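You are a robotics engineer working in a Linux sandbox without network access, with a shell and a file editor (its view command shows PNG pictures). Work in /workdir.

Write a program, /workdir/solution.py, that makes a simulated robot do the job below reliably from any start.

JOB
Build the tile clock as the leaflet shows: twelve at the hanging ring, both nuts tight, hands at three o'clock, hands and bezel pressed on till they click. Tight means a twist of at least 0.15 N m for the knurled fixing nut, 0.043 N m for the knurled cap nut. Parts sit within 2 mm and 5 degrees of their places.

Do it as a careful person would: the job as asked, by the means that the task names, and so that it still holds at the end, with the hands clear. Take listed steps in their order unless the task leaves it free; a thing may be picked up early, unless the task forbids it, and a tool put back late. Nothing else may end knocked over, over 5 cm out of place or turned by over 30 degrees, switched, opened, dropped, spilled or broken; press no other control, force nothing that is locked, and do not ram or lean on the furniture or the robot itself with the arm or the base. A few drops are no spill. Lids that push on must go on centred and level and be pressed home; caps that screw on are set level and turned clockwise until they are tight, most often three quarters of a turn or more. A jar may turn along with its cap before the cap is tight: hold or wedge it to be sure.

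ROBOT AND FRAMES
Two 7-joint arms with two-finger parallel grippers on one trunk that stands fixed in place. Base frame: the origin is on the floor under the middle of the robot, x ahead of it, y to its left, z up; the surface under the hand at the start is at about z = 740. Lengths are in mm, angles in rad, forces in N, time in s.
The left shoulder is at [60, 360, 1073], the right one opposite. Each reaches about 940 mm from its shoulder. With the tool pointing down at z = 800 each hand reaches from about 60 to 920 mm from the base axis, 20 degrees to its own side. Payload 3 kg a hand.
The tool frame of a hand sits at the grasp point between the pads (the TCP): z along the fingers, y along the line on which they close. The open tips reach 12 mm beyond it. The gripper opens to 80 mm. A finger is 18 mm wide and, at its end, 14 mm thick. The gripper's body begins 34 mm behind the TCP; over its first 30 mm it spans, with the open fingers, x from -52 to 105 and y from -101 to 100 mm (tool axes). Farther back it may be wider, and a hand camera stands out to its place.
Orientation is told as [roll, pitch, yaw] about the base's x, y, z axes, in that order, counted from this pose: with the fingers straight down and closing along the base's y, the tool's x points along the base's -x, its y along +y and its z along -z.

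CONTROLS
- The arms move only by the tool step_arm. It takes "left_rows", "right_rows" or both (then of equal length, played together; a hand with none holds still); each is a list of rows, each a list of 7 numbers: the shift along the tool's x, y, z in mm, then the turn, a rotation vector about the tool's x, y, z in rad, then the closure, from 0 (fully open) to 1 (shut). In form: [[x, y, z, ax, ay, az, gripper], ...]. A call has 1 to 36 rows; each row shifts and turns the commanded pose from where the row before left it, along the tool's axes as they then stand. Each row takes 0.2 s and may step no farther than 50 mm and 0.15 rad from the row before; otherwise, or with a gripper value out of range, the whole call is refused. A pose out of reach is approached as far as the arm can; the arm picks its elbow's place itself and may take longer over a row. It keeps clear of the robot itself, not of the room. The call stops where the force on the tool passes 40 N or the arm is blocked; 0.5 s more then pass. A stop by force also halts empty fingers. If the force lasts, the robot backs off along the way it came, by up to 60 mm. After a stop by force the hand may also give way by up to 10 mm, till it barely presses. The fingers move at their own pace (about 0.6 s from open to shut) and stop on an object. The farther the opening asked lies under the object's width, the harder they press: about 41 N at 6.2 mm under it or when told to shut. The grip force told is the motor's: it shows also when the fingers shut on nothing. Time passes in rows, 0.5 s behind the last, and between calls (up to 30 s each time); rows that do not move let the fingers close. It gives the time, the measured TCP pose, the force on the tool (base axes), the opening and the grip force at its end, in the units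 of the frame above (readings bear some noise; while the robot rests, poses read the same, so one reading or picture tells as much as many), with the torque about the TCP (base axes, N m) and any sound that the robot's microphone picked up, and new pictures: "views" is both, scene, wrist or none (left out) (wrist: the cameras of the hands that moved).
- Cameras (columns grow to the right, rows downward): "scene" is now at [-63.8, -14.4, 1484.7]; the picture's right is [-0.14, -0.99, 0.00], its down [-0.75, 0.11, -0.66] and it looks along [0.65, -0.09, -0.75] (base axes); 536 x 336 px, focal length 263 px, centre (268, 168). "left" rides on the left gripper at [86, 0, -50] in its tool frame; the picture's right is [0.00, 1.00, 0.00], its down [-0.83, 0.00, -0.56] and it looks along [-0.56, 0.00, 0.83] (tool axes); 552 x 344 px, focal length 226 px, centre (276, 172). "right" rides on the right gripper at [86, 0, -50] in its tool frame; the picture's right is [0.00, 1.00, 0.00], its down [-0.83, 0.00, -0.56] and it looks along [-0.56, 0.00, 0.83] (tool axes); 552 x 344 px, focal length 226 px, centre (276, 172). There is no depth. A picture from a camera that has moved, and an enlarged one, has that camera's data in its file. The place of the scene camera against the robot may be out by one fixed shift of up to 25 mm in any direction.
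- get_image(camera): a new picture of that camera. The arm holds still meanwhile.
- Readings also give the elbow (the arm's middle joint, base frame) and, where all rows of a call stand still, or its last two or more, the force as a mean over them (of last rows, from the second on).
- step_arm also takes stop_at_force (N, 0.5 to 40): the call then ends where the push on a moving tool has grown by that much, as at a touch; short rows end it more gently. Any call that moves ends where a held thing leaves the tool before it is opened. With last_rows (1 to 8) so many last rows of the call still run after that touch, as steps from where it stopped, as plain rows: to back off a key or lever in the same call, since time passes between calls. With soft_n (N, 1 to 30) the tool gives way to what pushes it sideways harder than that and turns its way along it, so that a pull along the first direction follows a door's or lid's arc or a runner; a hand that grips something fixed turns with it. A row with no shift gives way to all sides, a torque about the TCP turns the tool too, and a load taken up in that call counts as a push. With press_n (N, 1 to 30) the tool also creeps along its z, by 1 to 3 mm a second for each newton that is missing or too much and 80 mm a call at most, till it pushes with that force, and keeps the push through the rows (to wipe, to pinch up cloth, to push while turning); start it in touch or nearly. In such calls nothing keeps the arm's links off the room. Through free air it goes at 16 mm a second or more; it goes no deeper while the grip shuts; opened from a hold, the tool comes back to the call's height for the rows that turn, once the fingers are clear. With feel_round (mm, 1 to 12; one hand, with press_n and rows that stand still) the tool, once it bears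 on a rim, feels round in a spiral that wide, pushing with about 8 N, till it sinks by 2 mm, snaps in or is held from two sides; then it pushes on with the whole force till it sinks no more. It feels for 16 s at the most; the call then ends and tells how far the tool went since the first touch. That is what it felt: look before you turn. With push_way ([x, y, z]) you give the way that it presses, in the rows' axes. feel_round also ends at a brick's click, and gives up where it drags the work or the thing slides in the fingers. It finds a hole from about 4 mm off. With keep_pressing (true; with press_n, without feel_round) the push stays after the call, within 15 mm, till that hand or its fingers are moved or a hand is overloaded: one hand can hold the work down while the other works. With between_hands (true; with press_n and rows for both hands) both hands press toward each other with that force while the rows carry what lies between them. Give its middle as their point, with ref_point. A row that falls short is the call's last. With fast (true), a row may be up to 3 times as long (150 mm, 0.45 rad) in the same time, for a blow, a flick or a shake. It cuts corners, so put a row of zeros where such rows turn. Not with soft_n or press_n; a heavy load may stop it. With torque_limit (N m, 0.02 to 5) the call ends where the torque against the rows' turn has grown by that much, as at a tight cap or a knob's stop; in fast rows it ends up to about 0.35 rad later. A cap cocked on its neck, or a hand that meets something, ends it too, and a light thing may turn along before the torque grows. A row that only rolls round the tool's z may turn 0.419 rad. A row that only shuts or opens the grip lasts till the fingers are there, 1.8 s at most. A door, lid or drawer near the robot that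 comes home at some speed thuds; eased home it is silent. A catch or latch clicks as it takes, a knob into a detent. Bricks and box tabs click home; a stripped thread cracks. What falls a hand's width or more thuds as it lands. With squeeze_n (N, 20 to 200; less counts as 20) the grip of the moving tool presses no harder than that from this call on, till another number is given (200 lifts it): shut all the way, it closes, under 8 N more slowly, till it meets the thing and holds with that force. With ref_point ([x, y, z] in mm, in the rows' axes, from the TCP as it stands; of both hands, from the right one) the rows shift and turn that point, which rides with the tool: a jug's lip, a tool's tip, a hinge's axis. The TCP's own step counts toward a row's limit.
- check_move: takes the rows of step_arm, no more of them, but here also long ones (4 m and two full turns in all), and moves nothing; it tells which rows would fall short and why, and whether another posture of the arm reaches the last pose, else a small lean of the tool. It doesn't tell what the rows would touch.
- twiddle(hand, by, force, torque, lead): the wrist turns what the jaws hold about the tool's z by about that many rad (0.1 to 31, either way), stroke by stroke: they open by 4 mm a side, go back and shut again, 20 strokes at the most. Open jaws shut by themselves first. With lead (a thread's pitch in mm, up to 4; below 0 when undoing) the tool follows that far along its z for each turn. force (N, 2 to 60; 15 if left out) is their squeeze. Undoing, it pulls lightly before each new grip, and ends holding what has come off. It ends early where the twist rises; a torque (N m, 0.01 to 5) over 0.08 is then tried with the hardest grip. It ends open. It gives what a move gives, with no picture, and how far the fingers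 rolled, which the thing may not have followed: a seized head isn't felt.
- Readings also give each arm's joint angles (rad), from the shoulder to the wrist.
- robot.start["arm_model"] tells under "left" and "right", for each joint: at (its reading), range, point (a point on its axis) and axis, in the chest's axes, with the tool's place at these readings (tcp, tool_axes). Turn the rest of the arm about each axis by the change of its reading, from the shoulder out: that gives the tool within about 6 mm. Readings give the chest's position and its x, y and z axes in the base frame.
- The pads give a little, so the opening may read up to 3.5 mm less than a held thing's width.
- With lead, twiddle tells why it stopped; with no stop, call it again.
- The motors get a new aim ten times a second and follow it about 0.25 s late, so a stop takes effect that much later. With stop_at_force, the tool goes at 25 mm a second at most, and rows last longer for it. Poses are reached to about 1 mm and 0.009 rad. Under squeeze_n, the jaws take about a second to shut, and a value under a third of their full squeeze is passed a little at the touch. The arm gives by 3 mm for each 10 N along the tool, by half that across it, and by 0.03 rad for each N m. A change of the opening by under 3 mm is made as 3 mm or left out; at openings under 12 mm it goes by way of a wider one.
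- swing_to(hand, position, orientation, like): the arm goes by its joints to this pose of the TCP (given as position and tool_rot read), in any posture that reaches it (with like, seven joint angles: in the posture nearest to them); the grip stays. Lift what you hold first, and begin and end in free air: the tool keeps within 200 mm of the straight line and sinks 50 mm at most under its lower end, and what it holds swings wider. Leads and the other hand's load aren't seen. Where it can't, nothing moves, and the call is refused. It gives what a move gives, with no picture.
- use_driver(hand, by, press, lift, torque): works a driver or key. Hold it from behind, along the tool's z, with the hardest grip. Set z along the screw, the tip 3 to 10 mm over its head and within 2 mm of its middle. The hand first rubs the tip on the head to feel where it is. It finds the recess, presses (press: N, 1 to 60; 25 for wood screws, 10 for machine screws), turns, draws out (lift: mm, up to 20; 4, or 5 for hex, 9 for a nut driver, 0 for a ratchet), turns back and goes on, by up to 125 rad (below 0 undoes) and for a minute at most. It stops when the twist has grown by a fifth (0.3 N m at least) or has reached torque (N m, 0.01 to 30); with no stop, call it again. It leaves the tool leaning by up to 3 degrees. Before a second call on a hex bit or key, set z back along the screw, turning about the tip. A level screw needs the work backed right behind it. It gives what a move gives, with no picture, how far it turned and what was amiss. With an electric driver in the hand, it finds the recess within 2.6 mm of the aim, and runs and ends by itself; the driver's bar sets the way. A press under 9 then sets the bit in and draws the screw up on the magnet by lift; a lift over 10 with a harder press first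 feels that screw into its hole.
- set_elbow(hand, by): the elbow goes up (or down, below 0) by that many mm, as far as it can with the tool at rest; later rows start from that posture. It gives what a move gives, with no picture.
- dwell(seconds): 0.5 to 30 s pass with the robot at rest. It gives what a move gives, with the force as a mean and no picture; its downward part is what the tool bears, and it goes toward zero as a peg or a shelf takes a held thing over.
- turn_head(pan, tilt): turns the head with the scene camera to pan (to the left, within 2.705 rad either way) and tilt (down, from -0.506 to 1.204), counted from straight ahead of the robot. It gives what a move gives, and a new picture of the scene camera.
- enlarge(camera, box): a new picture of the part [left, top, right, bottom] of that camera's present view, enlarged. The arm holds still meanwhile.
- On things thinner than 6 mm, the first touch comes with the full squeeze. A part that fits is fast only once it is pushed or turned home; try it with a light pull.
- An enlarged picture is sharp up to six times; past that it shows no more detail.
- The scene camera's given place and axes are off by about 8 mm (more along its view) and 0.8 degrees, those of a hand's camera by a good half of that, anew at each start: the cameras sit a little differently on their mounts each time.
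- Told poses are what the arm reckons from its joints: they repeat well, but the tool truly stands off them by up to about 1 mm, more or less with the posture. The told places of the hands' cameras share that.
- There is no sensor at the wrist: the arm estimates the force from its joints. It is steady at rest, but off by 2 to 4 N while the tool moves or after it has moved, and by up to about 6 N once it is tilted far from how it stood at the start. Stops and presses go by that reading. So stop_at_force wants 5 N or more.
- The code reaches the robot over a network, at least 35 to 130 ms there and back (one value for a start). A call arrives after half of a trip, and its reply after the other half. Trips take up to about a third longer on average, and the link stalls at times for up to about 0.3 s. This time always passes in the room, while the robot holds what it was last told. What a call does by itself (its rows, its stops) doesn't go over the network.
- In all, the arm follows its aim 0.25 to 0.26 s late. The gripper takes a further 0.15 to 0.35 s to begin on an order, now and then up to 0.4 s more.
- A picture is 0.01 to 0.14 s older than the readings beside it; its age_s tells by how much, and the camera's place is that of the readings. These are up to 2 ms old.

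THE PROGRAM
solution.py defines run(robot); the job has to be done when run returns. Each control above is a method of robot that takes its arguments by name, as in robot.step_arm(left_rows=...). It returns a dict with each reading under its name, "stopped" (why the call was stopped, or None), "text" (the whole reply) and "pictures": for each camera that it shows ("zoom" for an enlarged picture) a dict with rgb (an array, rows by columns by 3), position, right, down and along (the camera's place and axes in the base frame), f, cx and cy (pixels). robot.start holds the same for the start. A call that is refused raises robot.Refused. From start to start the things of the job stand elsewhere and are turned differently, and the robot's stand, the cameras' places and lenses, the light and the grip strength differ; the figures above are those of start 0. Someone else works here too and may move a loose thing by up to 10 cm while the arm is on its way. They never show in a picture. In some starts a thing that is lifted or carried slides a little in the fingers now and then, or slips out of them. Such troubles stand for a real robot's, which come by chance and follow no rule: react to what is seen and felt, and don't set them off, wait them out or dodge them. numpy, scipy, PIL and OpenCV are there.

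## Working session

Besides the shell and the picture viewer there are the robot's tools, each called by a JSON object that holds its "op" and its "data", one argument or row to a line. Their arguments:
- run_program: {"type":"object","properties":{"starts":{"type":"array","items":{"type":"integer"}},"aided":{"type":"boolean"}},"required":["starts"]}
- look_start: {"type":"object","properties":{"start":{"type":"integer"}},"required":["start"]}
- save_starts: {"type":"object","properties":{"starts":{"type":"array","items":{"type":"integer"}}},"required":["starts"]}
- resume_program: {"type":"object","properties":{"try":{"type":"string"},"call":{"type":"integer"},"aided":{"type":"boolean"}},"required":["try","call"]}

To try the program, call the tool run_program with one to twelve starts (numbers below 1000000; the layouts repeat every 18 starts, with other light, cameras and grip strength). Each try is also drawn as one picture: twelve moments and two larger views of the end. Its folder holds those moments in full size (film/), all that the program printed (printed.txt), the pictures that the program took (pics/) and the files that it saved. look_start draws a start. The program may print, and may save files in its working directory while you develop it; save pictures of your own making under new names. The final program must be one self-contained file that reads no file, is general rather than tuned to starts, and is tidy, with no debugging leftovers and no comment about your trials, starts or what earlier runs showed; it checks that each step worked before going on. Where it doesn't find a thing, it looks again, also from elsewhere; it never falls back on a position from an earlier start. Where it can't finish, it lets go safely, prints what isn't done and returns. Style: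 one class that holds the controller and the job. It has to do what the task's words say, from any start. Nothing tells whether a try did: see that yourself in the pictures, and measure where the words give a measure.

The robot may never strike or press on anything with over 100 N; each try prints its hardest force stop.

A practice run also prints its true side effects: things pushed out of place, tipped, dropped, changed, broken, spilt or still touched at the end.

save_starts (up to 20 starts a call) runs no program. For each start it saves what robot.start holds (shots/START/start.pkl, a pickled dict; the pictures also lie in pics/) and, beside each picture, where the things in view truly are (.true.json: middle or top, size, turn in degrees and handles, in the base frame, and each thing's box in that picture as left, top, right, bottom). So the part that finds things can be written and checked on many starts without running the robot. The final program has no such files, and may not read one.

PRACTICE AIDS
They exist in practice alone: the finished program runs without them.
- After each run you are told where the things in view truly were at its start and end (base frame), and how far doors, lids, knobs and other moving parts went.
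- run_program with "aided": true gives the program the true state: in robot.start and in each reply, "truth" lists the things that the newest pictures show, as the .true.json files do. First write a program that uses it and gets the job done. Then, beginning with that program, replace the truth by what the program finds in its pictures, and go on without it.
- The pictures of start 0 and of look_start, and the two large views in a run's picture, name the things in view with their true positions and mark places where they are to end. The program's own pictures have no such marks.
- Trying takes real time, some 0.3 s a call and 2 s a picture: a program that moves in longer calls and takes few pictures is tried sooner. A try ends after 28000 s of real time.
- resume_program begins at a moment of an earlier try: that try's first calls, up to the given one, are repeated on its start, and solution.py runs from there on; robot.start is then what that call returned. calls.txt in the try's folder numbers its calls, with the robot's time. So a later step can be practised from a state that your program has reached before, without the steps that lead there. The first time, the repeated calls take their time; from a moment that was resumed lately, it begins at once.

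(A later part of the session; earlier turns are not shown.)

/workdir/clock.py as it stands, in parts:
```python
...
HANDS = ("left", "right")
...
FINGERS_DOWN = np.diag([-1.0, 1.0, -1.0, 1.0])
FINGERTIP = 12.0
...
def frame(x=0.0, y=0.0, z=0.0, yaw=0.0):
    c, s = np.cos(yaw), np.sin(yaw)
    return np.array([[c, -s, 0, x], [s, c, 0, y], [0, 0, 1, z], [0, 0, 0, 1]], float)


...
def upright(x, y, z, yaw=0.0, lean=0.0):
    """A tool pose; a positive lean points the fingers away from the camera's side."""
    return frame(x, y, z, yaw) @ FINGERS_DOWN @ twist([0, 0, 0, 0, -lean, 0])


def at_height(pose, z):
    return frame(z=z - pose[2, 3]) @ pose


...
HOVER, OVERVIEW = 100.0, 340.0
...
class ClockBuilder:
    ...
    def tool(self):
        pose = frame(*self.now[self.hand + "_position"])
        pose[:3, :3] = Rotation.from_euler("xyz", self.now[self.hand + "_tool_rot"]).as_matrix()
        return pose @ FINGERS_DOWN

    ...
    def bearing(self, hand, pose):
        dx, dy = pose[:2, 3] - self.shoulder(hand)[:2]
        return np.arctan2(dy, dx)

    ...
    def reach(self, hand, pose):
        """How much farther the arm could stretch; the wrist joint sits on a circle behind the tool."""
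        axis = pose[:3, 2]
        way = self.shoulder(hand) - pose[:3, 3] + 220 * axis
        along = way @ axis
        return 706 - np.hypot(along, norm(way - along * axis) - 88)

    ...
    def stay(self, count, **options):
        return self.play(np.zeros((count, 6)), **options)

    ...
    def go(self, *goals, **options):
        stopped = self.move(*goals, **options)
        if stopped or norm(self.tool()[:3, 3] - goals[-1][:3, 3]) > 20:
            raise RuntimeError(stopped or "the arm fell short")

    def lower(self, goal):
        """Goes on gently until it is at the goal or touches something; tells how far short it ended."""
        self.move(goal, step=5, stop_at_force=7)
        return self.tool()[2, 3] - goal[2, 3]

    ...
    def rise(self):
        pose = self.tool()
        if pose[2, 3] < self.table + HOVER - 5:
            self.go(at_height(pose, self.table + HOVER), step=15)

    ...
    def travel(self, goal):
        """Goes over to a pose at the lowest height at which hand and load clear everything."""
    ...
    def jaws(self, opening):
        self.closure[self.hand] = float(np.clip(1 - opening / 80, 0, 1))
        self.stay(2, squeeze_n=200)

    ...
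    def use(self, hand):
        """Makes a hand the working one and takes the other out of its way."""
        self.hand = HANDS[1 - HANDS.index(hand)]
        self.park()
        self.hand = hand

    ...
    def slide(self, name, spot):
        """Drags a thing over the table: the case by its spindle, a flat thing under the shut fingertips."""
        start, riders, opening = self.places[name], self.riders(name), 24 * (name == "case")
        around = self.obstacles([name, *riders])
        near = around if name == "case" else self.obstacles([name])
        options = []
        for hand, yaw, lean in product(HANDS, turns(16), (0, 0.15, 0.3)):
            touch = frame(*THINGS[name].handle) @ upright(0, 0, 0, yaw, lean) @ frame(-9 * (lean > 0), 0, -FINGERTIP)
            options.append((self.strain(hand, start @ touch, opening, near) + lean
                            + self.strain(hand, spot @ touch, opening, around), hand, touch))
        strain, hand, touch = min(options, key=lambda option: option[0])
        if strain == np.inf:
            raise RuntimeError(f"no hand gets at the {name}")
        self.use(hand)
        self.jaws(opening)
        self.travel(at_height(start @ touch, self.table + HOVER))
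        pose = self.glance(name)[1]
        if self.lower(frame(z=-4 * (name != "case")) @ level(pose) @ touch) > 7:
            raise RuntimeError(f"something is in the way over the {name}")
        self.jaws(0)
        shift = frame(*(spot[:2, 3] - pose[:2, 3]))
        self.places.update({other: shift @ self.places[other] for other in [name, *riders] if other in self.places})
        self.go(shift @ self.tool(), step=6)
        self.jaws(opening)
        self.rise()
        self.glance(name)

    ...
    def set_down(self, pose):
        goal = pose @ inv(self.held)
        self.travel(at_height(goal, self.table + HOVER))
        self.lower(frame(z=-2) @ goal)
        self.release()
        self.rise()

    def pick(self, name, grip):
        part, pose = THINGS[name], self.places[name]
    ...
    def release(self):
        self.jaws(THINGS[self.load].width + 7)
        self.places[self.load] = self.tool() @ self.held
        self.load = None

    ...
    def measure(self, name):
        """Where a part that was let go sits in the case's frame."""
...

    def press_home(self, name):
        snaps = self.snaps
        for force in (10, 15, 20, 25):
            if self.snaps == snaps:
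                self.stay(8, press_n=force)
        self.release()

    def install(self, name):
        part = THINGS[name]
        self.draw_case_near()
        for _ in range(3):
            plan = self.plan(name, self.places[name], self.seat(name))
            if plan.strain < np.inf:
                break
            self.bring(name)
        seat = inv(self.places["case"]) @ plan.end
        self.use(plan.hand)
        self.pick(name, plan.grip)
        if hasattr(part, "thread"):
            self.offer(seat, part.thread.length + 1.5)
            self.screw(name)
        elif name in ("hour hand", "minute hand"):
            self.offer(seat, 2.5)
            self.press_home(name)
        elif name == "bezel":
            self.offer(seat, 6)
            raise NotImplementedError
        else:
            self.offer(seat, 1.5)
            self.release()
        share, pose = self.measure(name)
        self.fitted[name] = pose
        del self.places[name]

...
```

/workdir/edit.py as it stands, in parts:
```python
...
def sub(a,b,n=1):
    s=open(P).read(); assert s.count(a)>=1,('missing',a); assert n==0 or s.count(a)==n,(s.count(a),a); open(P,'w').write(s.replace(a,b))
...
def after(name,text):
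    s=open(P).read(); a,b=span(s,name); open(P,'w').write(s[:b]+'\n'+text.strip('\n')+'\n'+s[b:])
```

```bash
cd /workdir && cat harness.py edit.py tmp/lg.sh tmp/sv.py tmp/ov.py vis.py; ls runs | tail -30
```

```text
"""dev harness: traces ClockBuilder, saves state per call and views"""
import sys,os,time,pickle,traceback,functools,importlib,json
sys.path.insert(0,'/workdir')
import clock
from clock import *
np.set_printoptions(precision=2,suppress=True,linewidth=200)
def u6(P):
    x=untwist(P); x[3:]=np.degrees(x[3:]); return x
def p6(P):
    if P[2,2]<0: P=P@FINGERS_DOWN
    t=np.degrees(untwist(inv(level(P))@P)[3:5])
    return '(%.1f %.1f %.1f|%.1f|%.1f %.1f)'%(*P[:3,3],np.degrees(heading(P)),*t)
def fmt(a):
    if isinstance(a,np.ndarray) and a.shape==(4,4): return p6(a)
    if isinstance(a,(float,np.floating)): return '%.2f'%a
    if isinstance(a,dict): return 'v%s'%a['id'] if 'id' in a else '{..}'
    if isinstance(a,(list,tuple)): return '['+' '.join(map(fmt,a[:20]))+']'
    if isinstance(a,SimpleNamespace): return next((k for k,v in THINGS.items() if v is a),'shape')
    if isinstance(a,np.ndarray): return str(a) if a.size<7 else 'arr'
    return str(a)
STATE=('lens','mount','closure','hand','table','snaps','places','fitted','load','held')
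QUIET={'act','tool','opening','shoulder','bearing','wrist_turn','reach','obstacles','clearance','strain','between','play','stay','move','go','look','look_at','covered','project','sample','search','match','misses','softened','dial','viewpoint','fit_case','use','park','rise','jaws','ground','holding','seat','riders','room','note','spare_reach','free_spots','draw_case_near'}
class Traced(ClockBuilder):
    def __init__(self,robot,resume=None):
        self.calls=0; self.depth=0; self.views=[]; self.t0=time.time(); self.states={}
        if resume:
            d,n=resume; d=[x for x in os.listdir('/workdir/runs') if x.startswith(d)][0]
            S=pickle.load(open(f'/workdir/runs/{d}/states.pkl','rb'))
            robot.start=dict(robot.start); robot.start['pictures']=S['lens']
        ClockBuilder.__init__(self,robot)
        if resume: self.__dict__.update(pickle.loads(S[n])); self.calls=n
    def say(self,*a): print(' '*self.depth+' '.join(map(fmt,a)))
    def act(self,control,**args):
        self.states[self.calls]=pickle.dumps({k:v for k,v in self.__dict__.items() if k not in ('robot','now','lens','views','states','calls','depth','t0')})
        r=ClockBuilder.act(self,control,**args); self.calls+=1
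        extra={k:v for k,v in args.items() if k not in('left_rows','right_rows','box','camera','hand','squeeze_n')}
        if r.get('stopped') or r.get('heard') or control=='twiddle' or 'press_n' in extra:
            self.say(f'#{self.calls}',control,str(extra),self.tool(),'F',str(self.now[self.hand+'_contact_force']),'w',self.opening(),'|',str(r.get('stopped'))[:110].replace('stopped in ',''),'| heard',r.get('heard'),r.get('fingers rolled',''))
        return r
    def look(self,*a,**k):
        v=ClockBuilder.look(self,*a,**k); v['id']=len(self.views); v['call']=self.calls
        self.views.append({**{k:x for k,x in v.items() if k!='pixels'},'mask':np.packbits(np.isnan(v['pixels'][...,0])),'hand':self.hand,'opening':self.opening()}); return v
    def save(self):
        self.states[self.calls]=pickle.dumps({k:v for k,v in self.__dict__.items() if k not in ('robot','now','lens','views','states','calls','depth','t0')})
        pickle.dump({**self.states,'lens':self.lens},open('states.pkl','wb'))
        pickle.dump([{**v,'rgb':cv2.imencode('.png',v['rgb'])[1]} for v in self.views],open('views.pkl','wb'))
def traced(name):
    f=getattr(ClockBuilder,name)
    @functools.wraps(f)
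    def g(self,*a,**k):
        leaf=name in('fit','read','lower','settle','plan','travel')
        if not leaf and name not in('spot','spot_case'): self.say(f'#{self.calls} t{self.now["clock"]:.0f} r{time.time()-self.t0:.0f}',self.hand[0].upper(),name,*a)
        self.depth+=1
        try: r=f(self,*a,**k)
        except RuntimeError as e:
            if not getattr(e,'told',0): self.say('!!',name,e); e.told=1
            raise
        finally: self.depth-=1
        if name=='fit': self.say('fit',a[0],a[1],r[0],r[1],'d',inv(a[2])@r[1])
        elif name in('settle','travel'): self.say(name,self.tool(),'err',str(self.tool()[:3,3]-a[0][:3,3]))
        elif name=='plan':
            if sys._getframe(1).f_code.co_name=='install': self.say('plan',r.strain,r.hand,r.grip)
        elif leaf: self.say(name,*a[:1],'->',r)
        elif r is not None and not isinstance(r,dict) and name not in('spot','glance','spot_case'): self.say(' ->',r)
        if name in('pick','check_load'): self.say(' held',FINGERS_DOWN@self.held,'w',self.opening(),self.now[self.hand+'_grasp_force'])
        if name=='calibrate': self.say(' mount',str(u6(inv(CAMERA_MOUNT)@self.mount[self.hand])),self.places['case'])
        return r
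    return g
for n,f in list(vars(ClockBuilder).items()):
    if callable(f) and not n.startswith('_') and n not in QUIET and not isinstance(f,staticmethod): setattr(Traced,n,traced(n))
def main(robot,job=lambda b:b.build(),resume=None):
    out=sys.stdout; sys.stdout=open('log.txt','w',buffering=1)
    b=Traced(robot,resume)
    try: job(b)
    except Exception: traceback.print_exc(file=sys.stdout)
    finally:
        b.save(); print('END calls',b.calls,'views',len(b.views),'real',round(time.time()-b.t0),'fitted',len(b.fitted))
        sys.stdout=out; print('fitted',len(b.fitted),'calls',b.calls,'real',round(time.time()-b.t0))
def load(run):
    d=sorted(x for x in os.listdir('/workdir/runs') if x.startswith(run))[-1]
    V=pickle.load(open(f'/workdir/runs/{d}/views.pkl','rb'))
    for v in V: v['rgb']=cv2.imdecode(v['rgb'],1)
    return V,pickle.load(open(f'/workdir/runs/{d}/states.pkl','rb'))
def full(v):
    m=np.unpackbits(v['mask'])[:v['rgb'].shape[0]*v['rgb'].shape[1]].reshape(v['rgb'].shape[:2])
    return {**v,'pixels':np.where(m[...,None],np.nan,gaussian_filter(v['rgb'].astype(float),(.9,.9,0)))}
def offline(S,call):
    b=ClockBuilder.__new__(ClockBuilder); b.__dict__.update(pickle.loads(S[call])); return b
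"""helpers for editing clock.py: sub(old,new), method(name,text) replaces a method, after(name,text) inserts"""
import re
P='/workdir/clock.py'
def sub(a,b,n=1):
    s=open(P).read(); assert s.count(a)>=1,('missing',a); assert n==0 or s.count(a)==n,(s.count(a),a); open(P,'w').write(s.replace(a,b))
def span(s,name):
    m=re.search(r'(    @staticmethod\n)?    def '+name+r'\(',s); assert m,name
    e=re.search(r'\n\n(    def |    @|    # ---|\ndef )',s[m.end():]); return m.start(),m.end()+e.start()+1
def method(name,text):
    s=open(P).read(); a,b=span(s,name); t=text.strip('\n')
    open(P,'w').write(s[:a]+(t+'\n' if t else '')+s[b+(0 if t else 1):])
def after(name,text):
    s=open(P).read(); a,b=span(s,name); open(P,'w').write(s[:b]+'\n'+text.strip('\n')+'\n'+s[b:])
# brief log: lg.sh [run prefix] 
d=$(ls -d /workdir/runs/${1}* | tail -1)
grep -E 'install|held|step_arm|twiddle|->.*\[[0-9]|!!|Error|END|slide |bring|recover|seek|set_down' $d/log.txt | grep -v 'recognise' | sed -e 's/the force on the tool changed by as much as was asked.*| heard/touch | heard/' -e 's/| heard None *$//' -e "s/step_arm {'stop_at_force': 7}/stop/" -e 's/row [0-9]* (\(left\|right\) hand): //' | cut -c1-${2:-150}
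import sys; sys.path.insert(0,'/workdir')
from harness import *
from vis import hcat,show
V,_=load('' if len(sys.argv)<2 or sys.argv[1]=='-' else sys.argv[1])
if len(sys.argv)>2: V=eval('V['+sys.argv[2]+']') if ':' in sys.argv[2] else [V[int(i)] for i in sys.argv[2].split(',')]
n=int(sys.argv[3]) if len(sys.argv)>3 else 4
w=1480//n if n>2 else 700
S=[cv2.putText(cv2.resize(v['rgb'],(w,w*344//552),interpolation=cv2.INTER_AREA),str(v['id']),(3,14),0,.5,(0,255,0),1) for v in V]
while len(S)%n: S.append(S[0]*0)
show('/workdir/tmp/a.png',np.vstack([hcat(S[i:i+n]) for i in range(0,len(S),n)]))
import sys; sys.path.insert(0,'/workdir')
from harness import *
from vis import hcat,show
def draw(b,v,shape,pose,sc=2,col=(0,255,0),im=None):
    if im is None: im=cv2.resize(v['rgb'],None,fx=sc,fy=sc,interpolation=cv2.INTER_CUBIC)
    e=shape.edges.copy(); eye=carry(inv(pose),v['eye'][:3,3]); e[:,2]-=e[:,9]*(np.sum((eye-e[:,:3])*e[:,3:6],1)>0)
    for u in (b.project(v,carry(pose,e[:,:3]))+.5)*sc-.5: cv2.circle(im,tuple(np.rint(u).astype(int).tolist()),1,col,-1)
    return im
import numpy as np, cv2, pickle
from scipy.spatial.transform import Rotation as Rot
from scipy.optimize import least_squares
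from scipy.ndimage import map_coordinates, gaussian_filter
def Rz(a): return np.array([[np.cos(a),-np.sin(a),0],[np.sin(a),np.cos(a),0],[0,0,1]])
def campose(pic,c):
    A=np.array([pic['right'],pic['down'],pic['along']],float).T
    u,_,vt=np.linalg.svd(A);A=u@vt
    return np.array(pic['position'])+A@c[:3], A@Rot.from_rotvec(c[3:6]).as_matrix()
def proj(pic,c,P):
    o,A=campose(pic,c); q=(np.asarray(P)-o)@A
    return np.stack([pic['cx']+pic['f']*q[...,0]/q[...,2]-.5,pic['cy']+pic['f']*q[...,1]/q[...,2]-.5],-1)
def ray(pic,c,uv):
    o,A=campose(pic,c); uv=np.asarray(uv,float)
    d=np.stack([(uv[...,0]+.5-pic['cx'])/pic['f'],(uv[...,1]+.5-pic['cy'])/pic['f'],np.ones(uv.shape[:-1])],-1)@A.T
    return o,d
def back(pic,c,uv,z):
    o,d=ray(pic,c,uv); return o+d*((z-o[2])/d[...,2])[...,None]
def ortho(pic,c,centre,z,half,res,yaw=0):
    g=np.arange(-half,half+1e-6,res); X,Y=np.meshgrid(g,-g)
    P=np.stack([X,Y,0*X],-1)@Rz(yaw).T+[centre[0],centre[1],z]
    uv=proj(pic,c,P).astype(np.float32)
    return cv2.remap(pic['rgb'],uv[...,0],uv[...,1],cv2.INTER_CUBIC)
def search(img,uv,n,rng,thr=4,signed=True):
    "strongest bright->dark edge along n"
    s=np.arange(-rng-1,rng+1.01,.5)
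    pts=uv[:,None]+s[None,:,None]*n[:,None]
    v=map_coordinates(img,[pts[...,1],pts[...,0]],order=1,cval=np.nan)
    g=v[:,:-2]-v[:,2:]
    if not signed:g=abs(g)
    ok=~np.isnan(g).any(1); g=np.nan_to_num(g)
    i=np.clip(g.argmax(1),1,g.shape[1]-2); r=np.arange(len(g))
    a,b,c=g[r,i-1],g[r,i],g[r,i+1]
    off=s[1:-1][i]+.25*(a-c)/np.minimum(a-2*b+c,-1e-6)
    ok&=(b>thr)&(b>=a)&(b>=c)
    return uv+off[:,None]*n,ok
def poly(V,per,trim=.12):
    "samples and outward normals of ccw polygon"
    V=np.asarray(V,float);P=[];N=[]
    for a,b in zip(V,np.roll(V,-1,0)):
        t=np.linspace(trim,1-trim,per)[:,None]; d=(b-a)/np.linalg.norm(b-a)
        P.append(a+t*(b-a));N.append(np.tile([d[1],-d[0]],(per,1)))
    return np.vstack(P),np.vstack(N)
def trap(ain,aout,s,half=np.radians(15)):
    w=lambda r:r*np.tan(half)-s/np.cos(half)
    return [[ain,-w(ain)],[aout,-w(aout)],[aout,w(aout)],[ain,w(ain)]]
def normals(pic,c,P,T,N):
    uv=proj(pic,c,P);t=proj(pic,c,P+.1*T)-uv;n=np.stack([t[:,1],-t[:,0]],1);n/=np.linalg.norm(n,axis=1)[:,None]
    n*=np.sign(((proj(pic,c,P+.1*N)-uv)*n).sum(1))[:,None]
    return uv,n
def draw(pic,c,P,sc=2,col=(0,255,0),im=None):
    if im is None: im=cv2.resize(pic['rgb'],None,fx=sc,fy=sc,interpolation=cv2.INTER_CUBIC)
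    for u,v in (proj(pic,c,P)+.5)*sc-.5:
        if 0<=u<im.shape[1]-1 and 0<=v<im.shape[0]-1: im[int(round(v)),int(round(u))]=col
    return im
MOUNT=np.array([[0,1,0],[-.8268,0,-.5625],[-.5625,0,.8268]]).T
def retool(p):
    "camera place from the TCP reading"
    p=dict(p); A=campose(p,np.zeros(6))[1]
    p['position']=p['tool'][0]+A@MOUNT.T@[86,0,-50]; return p
def side(pic,c,axis,z0,z1,half,res,tick=2,r0=0):
    o,_=campose(pic,c); d=np.array(axis[:2])-o[:2]; d/=np.linalg.norm(d); t=np.array([d[1],-d[0]])
    X,Z=np.meshgrid(np.arange(r0-half,r0+half+1e-6,res),np.arange(z1,z0-1e-6,-res))
    P=np.stack([axis[0]+X*t[0],axis[1]+X*t[1],Z],-1)
    uv=proj(pic,c,P).astype(np.float32)
    im=cv2.remap(pic['rgb'],uv[...,0],uv[...,1],cv2.INTER_CUBIC)
    for z in np.arange(np.ceil(z0/tick)*tick,z1,tick):
        y=min(int(round((z1-z)/res)),len(im)-1); im[y,::6]=(0,255,255); cv2.putText(im,str(int(z)),(0,y),0,.35,(0,255,0),1)
    for x in np.arange(np.ceil((r0-half)/tick)*tick,r0+half,tick):
        u=int(round((x-r0+half)/res)); im[::6,u]=(0,255,255); cv2.putText(im,str(int(x)),(u-4,10),0,.3,(0,255,0),1)
    return im
def hcat(ims):
    h=max(i.shape[0] for i in ims)
    return np.hstack([np.pad(i,((0,h-i.shape[0]),(0,4),(0,0))) for i in ims])
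def show(name,im): cv2.imwrite(name,im[:,:,::-1])
002_start1
003_start0
004_start0
005_start0
006_start0
007_start0
008_start0
008_start3
008_start6
009_start0
010_start0
011_start0
012_start0
013_start0
014_start0
015_start0
016_start0
017_start0
018_start0
019_start0
020_start0
021_start0
022_start0
```

View /workdir/start0/pics/000_scene.png

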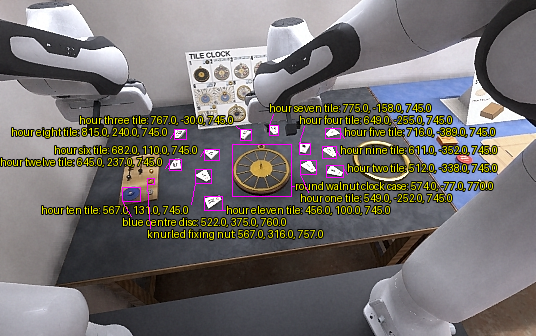

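View /workdir/tmp/lay.png

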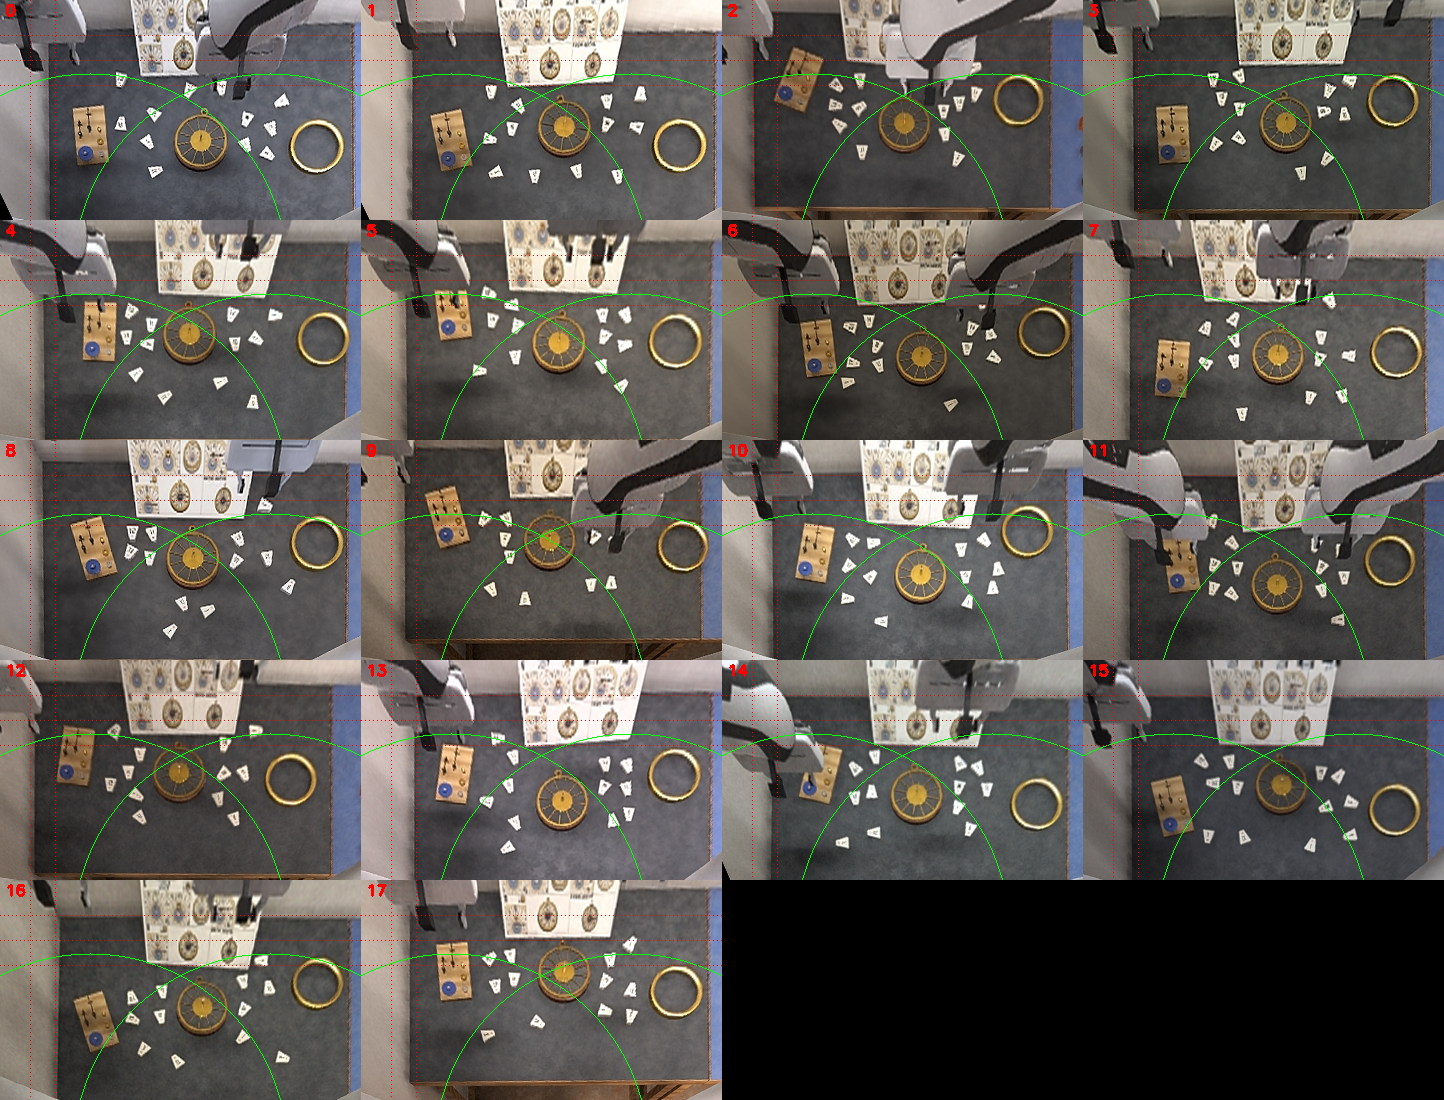

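```bash
cd /workdir && cat solution.py; cut -c1-170 runs/022_start0/log.txt | tail -75; ls runs/022_start0
```

```text
import sys; sys.path.insert(0,'/workdir')
from harness import *
def run(robot): main(robot)
    fit [v47] XII 0.12 (623.2 -82.0 816.8|-5.9|-0.1 -0.2) d (-0.1 0.0 -0.4|0.4|0.1 0.2)
    held (0.7 0.0 -17.0|90.7|0.4 0.2) w 48.70 40.80
   lower (622.6 -81.7 781.9|-97.4|0.2 -0.4) -> -0.98
   settle (623.0 -82.0 781.4|-97.8|0.1 -0.2) err [ 0.39 -0.32 -0.48]
   #87 t104 r79 L sink 7.02
     #88 step_arm {'stop_at_force': 7} (623.2 -81.6 779.2|-97.6|0.3 -0.1) F [0.0, 0.7, -1.4] w 48.70 | row 2 (left hand): the force on the tool changed by as much as was 
    lower (623.0 -82.0 774.4|-97.8|0.1 -0.2) -> 4.82
     #89 step_arm {'stop_at_force': 7} (623.4 -81.5 777.3|-97.6|-0.2 -0.6) F [1.5, -0.7, 0.2] w 48.70 | row 1 (left hand): the force on the tool changed by as much as was
    lower (623.2 -81.6 774.4|-97.6|0.3 -0.1) -> 2.92
     #90 step_arm {'stop_at_force': 7} (623.4 -81.7 777.1|-97.5|-0.0 -0.5) F [1.2, -0.2, 0.2] w 48.70 | row 1 (left hand): the force on the tool changed by as much as was
    lower (623.4 -81.5 774.4|-97.6|-0.2 -0.6) -> 2.72
  #90 t107 r82 L release
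  #91 t108 r83 L measure XII
   #92 t110 r84 L track_case
    fit [v48] shape 0.94 (557.7 -75.0 763.2|-6.7|0.0 0.0) d (-0.3 -0.2 0.1|-0.0|0.0 0.0)
   fit [v49] shape 0.94 (622.9 -83.3 759.0|-6.8|0.0 0.1) d (0.7 -0.6 -0.2|-0.1|0.0 0.1)
   -> [0.94 (65.7 -0.6 -4.2|-0.1|0.0 0.1)]
 #94 t110 r85 L install III
  plan inf left (0.0 0.0 17.0|-90.0|0.0 0.0)
  #94 t110 r85 L bring III
   #94 t110 r85 L slide_goal III <function ClockBuilder.bring.<locals>.<lambda> at 0x7f2d1e43bba0> 160
    -> (728.4 -29.3 739.4|-25.7|-0.1 -0.3)
   #94 t110 r85 L slide III (728.4 -29.3 739.4|-25.7|-0.1 -0.3)
    travel (381.8 330.4 951.6|-0.0|0.0 -0.2) err [1.8 0.4 1.6]
    travel (777.9 -30.6 838.5|-3.1|-0.3 -8.9) err [-0.19  0.26 -0.59]
    #97 t120 r90 R glance III
      fit [v50] III 0.89 (766.6 -30.2 740.1|-26.3|-0.1 -0.4) d (-1.2 -1.6 0.7|-0.6|0.0 -0.1)
      fit [v50] III 0.89 (766.6 -30.2 740.2|-26.2|0.0 -0.1) d (-1.2 1.4 0.8|-0.5|0.0 -0.1)
     read v50 -> III
     #99 step_arm {'stop_at_force': 7} (777.5 -32.5 763.8|-3.5|-0.3 -8.6) F [-0.5, 0.7, 1.4] w 0.00 | row 16 (right hand): the force on the tool changed by as much as was
    lower (776.4 -32.0 759.2|-3.8|0.0 -8.6) -> 4.59
    #103 t130 r96 R glance III
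      fit [v51] III 0.08 (726.4 -26.1 739.9|-25.7|-0.1 -0.3) d (-3.2 2.0 -0.1|0.6|-0.0 0.0)
      fit [v51] III 0.34 (746.9 -27.8 740.1|-25.7|-0.0 -0.0) d (0.9 0.5 0.0|0.7|-0.0 -0.0)
     !! glance the III is not where it was
Traceback (most recent call last):
  File "/workdir/harness.py", line 74, in main
    try: job(b)
         ~~~^^^
  File "/workdir/harness.py", line 71, in <lambda>
    def main(robot,job=lambda b:b.build(),resume=None):
                                ~~~~~~~^^
  File "/workdir/harness.py", line 54, in g
    try: r=f(self,*a,**k)
           ~^^^^^^^^^^^^^
  File "/workdir/clock.py", line 942, in build
    self.install(name)
    ~~~~~~~~~~~~^^^^^^
  File "/workdir/harness.py", line 54, in g
    try: r=f(self,*a,**k)
           ~^^^^^^^^^^^^^
  File "/workdir/clock.py", line 910, in install
    self.bring(name)
    ~~~~~~~~~~^^^^^^
  File "/workdir/harness.py", line 54, in g
    try: r=f(self,*a,**k)
           ~^^^^^^^^^^^^^
  File "/workdir/clock.py", line 777, in bring
    self.slide(name, self.slide_goal(name, lambda spot: min(
    ~~~~~~~~~~^^^^^^^^^^^^^^^^^^^^^^^^^^^^^^^^^^^^^^^^^^^^^^
  File "/workdir/harness.py", line 54, in g
    try: r=f(self,*a,**k)
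           ~^^^^^^^^^^^^^
  File "/workdir/clock.py", line 733, in slide
    self.glance(name)
    ~~~~~~~~~~~^^^^^^
  File "/workdir/harness.py", line 54, in g
    try: r=f(self,*a,**k)
           ~^^^^^^^^^^^^^
  File "/workdir/clock.py", line 742, in glance
    raise RuntimeError(f"the {name} is not where it was")
RuntimeError: the III is not where it was
END calls 104 views 52 real 97 fitted 1
calls.txt
film
film.png
log.txt
pics
printed.txt
solution.py
states.pkl
views.pkl
```

```bash
cd /workdir && cat > tmp/e.py <<'EOF'
import sys; sys.path.insert(0,'/workdir')
from edit import *
sub('''        self.go(shift @ self.tool(), step=6)
''','''        pressed = frame(z=-3.5 * (name != "case")) @ self.tool()
        self.go(pressed, shift @ pressed, step=6)
''')
after('press_home','''
    def press_bezel(self):
        snaps = self.snaps
        self.jaws(0)
        for yaw in (0, np.pi, np.pi / 2, -np.pi / 2):
            spot = self.places["case"] @ frame(yaw=yaw) @ frame(95, 0, 12.5)
            self.use(max(HANDS, key=lambda hand: self.reach(hand, spot @ FINGERS_DOWN)))
            self.jaws(0)
            touch = upright(*spot[:2, 3], spot[2, 3] + FINGERTIP, self.bearing(self.hand, spot))
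            self.travel(at_height(touch, self.table + HOVER))
            self.lower(touch)
            for force in (10, 15, 20, 25, 30):
                if self.snaps == snaps:
                    self.stay(8, press_n=force)
            self.rise()
            self.measure("bezel")
''')
sub('''            raise NotImplementedError
''','''            self.release()
            self.measure(name)
            self.press_bezel()
''')
EOF
python3 tmp/e.py
```

```text
(no output)
```

{"op": "run_program", "data": {
  "starts": [0]
}}

```text
start 0: the program ran to its end; ended at 31 s after 19 calls; force stops 0; side effects: none; picture: runs/023_start0/film.png
truly, at the start (base frame, mm): round walnut clock case middle [574.0, -77.0, 770.0], turned -97.0 degrees; hour one tile middle [549.0, -252.0, 745.0], turned -66.0 degrees; hour two tile middle [512.0, -338.0, 745.0], turned -39.0 degrees; hour three tile middle [767.0, -30.0, 745.0], turned -116.0 degrees; hour four tile middle [649.0, -255.0, 745.0], turned -110.0 degrees; hour five tile middle [716.0, -389.0, 745.0], turned -154.0 degrees; hour six tile middle [682.0, 110.0, 745.0], turned 139.0 degrees; hour seven tile middle [775.0, -158.0, 745.0], turned -83.0 degrees; hour eight tile middle [815.0, 240.0, 745.0], turned -103.0 degrees; hour nine tile middle [611.0, -352.0, 745.0], turned -71.0 degrees; hour ten tile middle [567.0, 131.0, 745.0], turned -56.0 degrees; hour eleven tile middle [456.0, 100.0, 745.0], turned 19.0 degrees; hour twelve tile middle [645.0, 237.0, 745.0], turned 84.0 degrees; blue centre disc middle [522.0, 375.0, 760.0], turned -86.0 degrees; thick steel washer middle [519.0, 313.0, 758.0], turned -86.0 degrees; knurled fixing nut middle [567.0, 316.0, 757.0],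 turned -86.0 degrees
truly, at the end (base frame, mm): round walnut clock case middle [574.0, -77.0, 770.0], turned -97.0 degrees; hour one tile middle [549.0, -252.0, 745.0], turned -66.0 degrees; hour two tile middle [512.0, -338.0, 745.0], turned -39.0 degrees; hour three tile middle [767.0, -30.0, 745.0], turned -116.0 degrees; hour four tile middle [649.0, -255.0, 745.0], turned -110.0 degrees; hour five tile middle [716.0, -389.0, 745.0], turned -154.0 degrees; hour six tile middle [682.0, 110.0, 745.0], turned 139.0 degrees; hour seven tile middle [775.0, -158.0, 745.0], turned -83.0 degrees; hour eight tile middle [815.0, 240.0, 745.0], turned -103.0 degrees; hour nine tile middle [611.0, -352.0, 745.0], turned -71.0 degrees; hour ten tile middle [567.0, 131.0, 745.0], turned -56.0 degrees; hour eleven tile middle [456.0, 100.0, 745.0], turned 19.0 degrees; hour twelve tile middle [645.0, 237.0, 745.0], turned 84.0 degrees; blue centre disc middle [522.0, 375.0, 760.0], turned -86.0 degrees; thick steel washer middle [519.0, 313.0, 758.0], turned -86.0 degrees; knurled fixing nut middle [567.0, 316.0, 757.0], turned -86.0 degrees
fitted 0 calls 19 real 20
```

```bash
cd /workdir && cut -c1-170 runs/023_start0/log.txt | grep -v '^    [a-z]\|\^\^\|harness' | tail -45; python3 tmp/sv.py 023
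```

```text
   travel (379.1 -420.2 949.6|0.1|0.0 0.0) err [-0.9 -0.2 -0.4]
   travel (659.8 228.9 1079.7|0.1|0.1 0.1) err [-0.2 -1.1 -0.3]
   #2 t4 r2 L scan [case leaflet]
    #3 t4 r2 L recognise case (560.8 -68.1 764.0|-0.0|0.0 0.0)
       fit [v1] case 1.00 (559.5 -70.5 763.7|-0.0|0.6 0.2) d (-1.3 -2.4 -0.3|-0.0|0.6 0.2)
       fit [v1] case 1.00 (559.5 -70.5 763.7|-0.0|0.6 0.2) d (-1.3 -2.4 -0.3|-0.0|0.6 0.2)
      fit [v1] shape 0.48 (560.6 -71.6 763.4|-6.1|0.0 0.0) d (1.2 -1.0 -0.3|0.9|0.0 0.0)
      fit [v1] shape 0.49 (559.5 -70.7 763.3|-6.9|0.0 0.0) d (-0.0 -0.2 -0.4|3.0|0.0 0.0)
      fit [v1] shape 0.48 (560.6 -71.6 763.4|-6.1|0.0 0.0) d (1.1 -1.0 -0.3|-1.9|0.0 0.0)
    #4 t4 r3 L recognise case (911.8 -5.1 764.0|-0.0|0.0 0.0)
       fit [v2] case 0.17 (910.0 -4.1 763.7|-0.0|0.1 0.2) d (-1.8 1.0 -0.3|-0.0|0.1 0.2)
       fit [v2] case 0.12 (918.6 -2.9 763.9|-0.0|-0.1 -0.0) d (0.8 -0.8 -0.1|-0.0|-0.1 -0.0)
      fit [v2] shape 0.14 (909.7 -4.9 763.6|-41.5|-0.0 0.0) d (0.3 -0.8 -0.1|0.5|-0.0 0.0)
      fit [v2] shape 0.12 (909.3 -3.7 763.6|-45.8|-0.0 0.0) d (-0.8 -0.3 -0.1|-0.9|-0.0 0.0)
      fit [v2] shape 0.14 (910.7 -4.3 763.7|-38.5|0.0 -0.0) d (0.6 0.3 -0.0|0.6|0.0 -0.0)
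    -> [case]
   travel (400.4 230.9 1079.4|0.1|0.0 -0.1) err [ 0.4  0.9 -0.6]
   #6 t9 r6 L scan [case]
    #7 t9 r7 L recognise case (556.4 -69.1 764.0|-0.0|0.0 0.0)
       fit [v4] case 0.62 (556.5 -70.8 763.6|-0.0|0.5 0.2) d (0.1 -1.7 -0.4|-0.0|0.5 0.2)
       fit [v4] case 0.62 (556.5 -70.8 763.6|-0.0|0.5 0.2) d (0.1 -1.7 -0.4|-0.0|0.5 0.2)
      fit [v4] shape 0.60 (557.7 -70.2 763.2|-7.1|0.0 0.0) d (1.1 0.8 -0.3|-0.1|0.0 0.0)
      fit [v4] shape 0.61 (557.7 -70.1 763.2|-7.1|0.0 0.0) d (1.1 0.9 -0.3|2.8|0.0 0.0)
      fit [v4] shape 0.61 (557.7 -70.2 763.2|-7.1|0.0 0.0) d (1.2 0.8 -0.3|-2.9|0.0 0.0)
     -> case
    -> []
  travel (380.4 330.2 950.5|0.1|0.0 0.0) err [0.4 0.2 0.5]
  #9 t12 r9 R calibrate
   travel (519.3 -92.2 912.4|30.2|-0.1 0.2) err [-0.38  0.09 -0.84]
   fit [v5] shape 0.95 (560.6 -74.2 757.6|-7.1|-0.1 -0.1) d (3.3 2.3 -5.6|0.0|-0.1 -0.1)
   travel (584.4 -92.4 893.3|139.0|0.0 0.1) err [1.   0.02 0.06]
   fit [v6] shape 0.98 (557.3 -72.9 757.5|-7.0|0.0 -0.2) d (-3.1 1.8 -5.7|0.1|0.0 -0.2)
   travel (530.9 -49.3 894.1|-38.6|0.2 -0.0) err [-0.21 -0.33  0.86]
   fit [v7] shape 0.89 (559.9 -76.9 758.0|-6.9|0.1 0.1) d (3.0 -1.9 -5.2|0.2|0.1 0.1)
   travel (479.3 -116.0 925.8|30.5|0.2 -31.3) err [-0.16 -0.28  0.24]
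   fit [v8] shape 0.98 (563.2 -72.8 759.6|-7.0|-0.0 -0.1) d (2.7 2.6 -3.7|0.1|-0.0 -0.1)
    !! travel the arm fell short
Traceback (most recent call last):
  File "/workdir/clock.py", line 958, in build
  File "/workdir/clock.py", line 953, in survey
  File "/workdir/clock.py", line 628, in calibrate
  File "/workdir/clock.py", line 380, in travel
  File "/workdir/clock.py", line 342, in go
RuntimeError: the arm fell short
END calls 19 views 9 real 20 fitted 0
```

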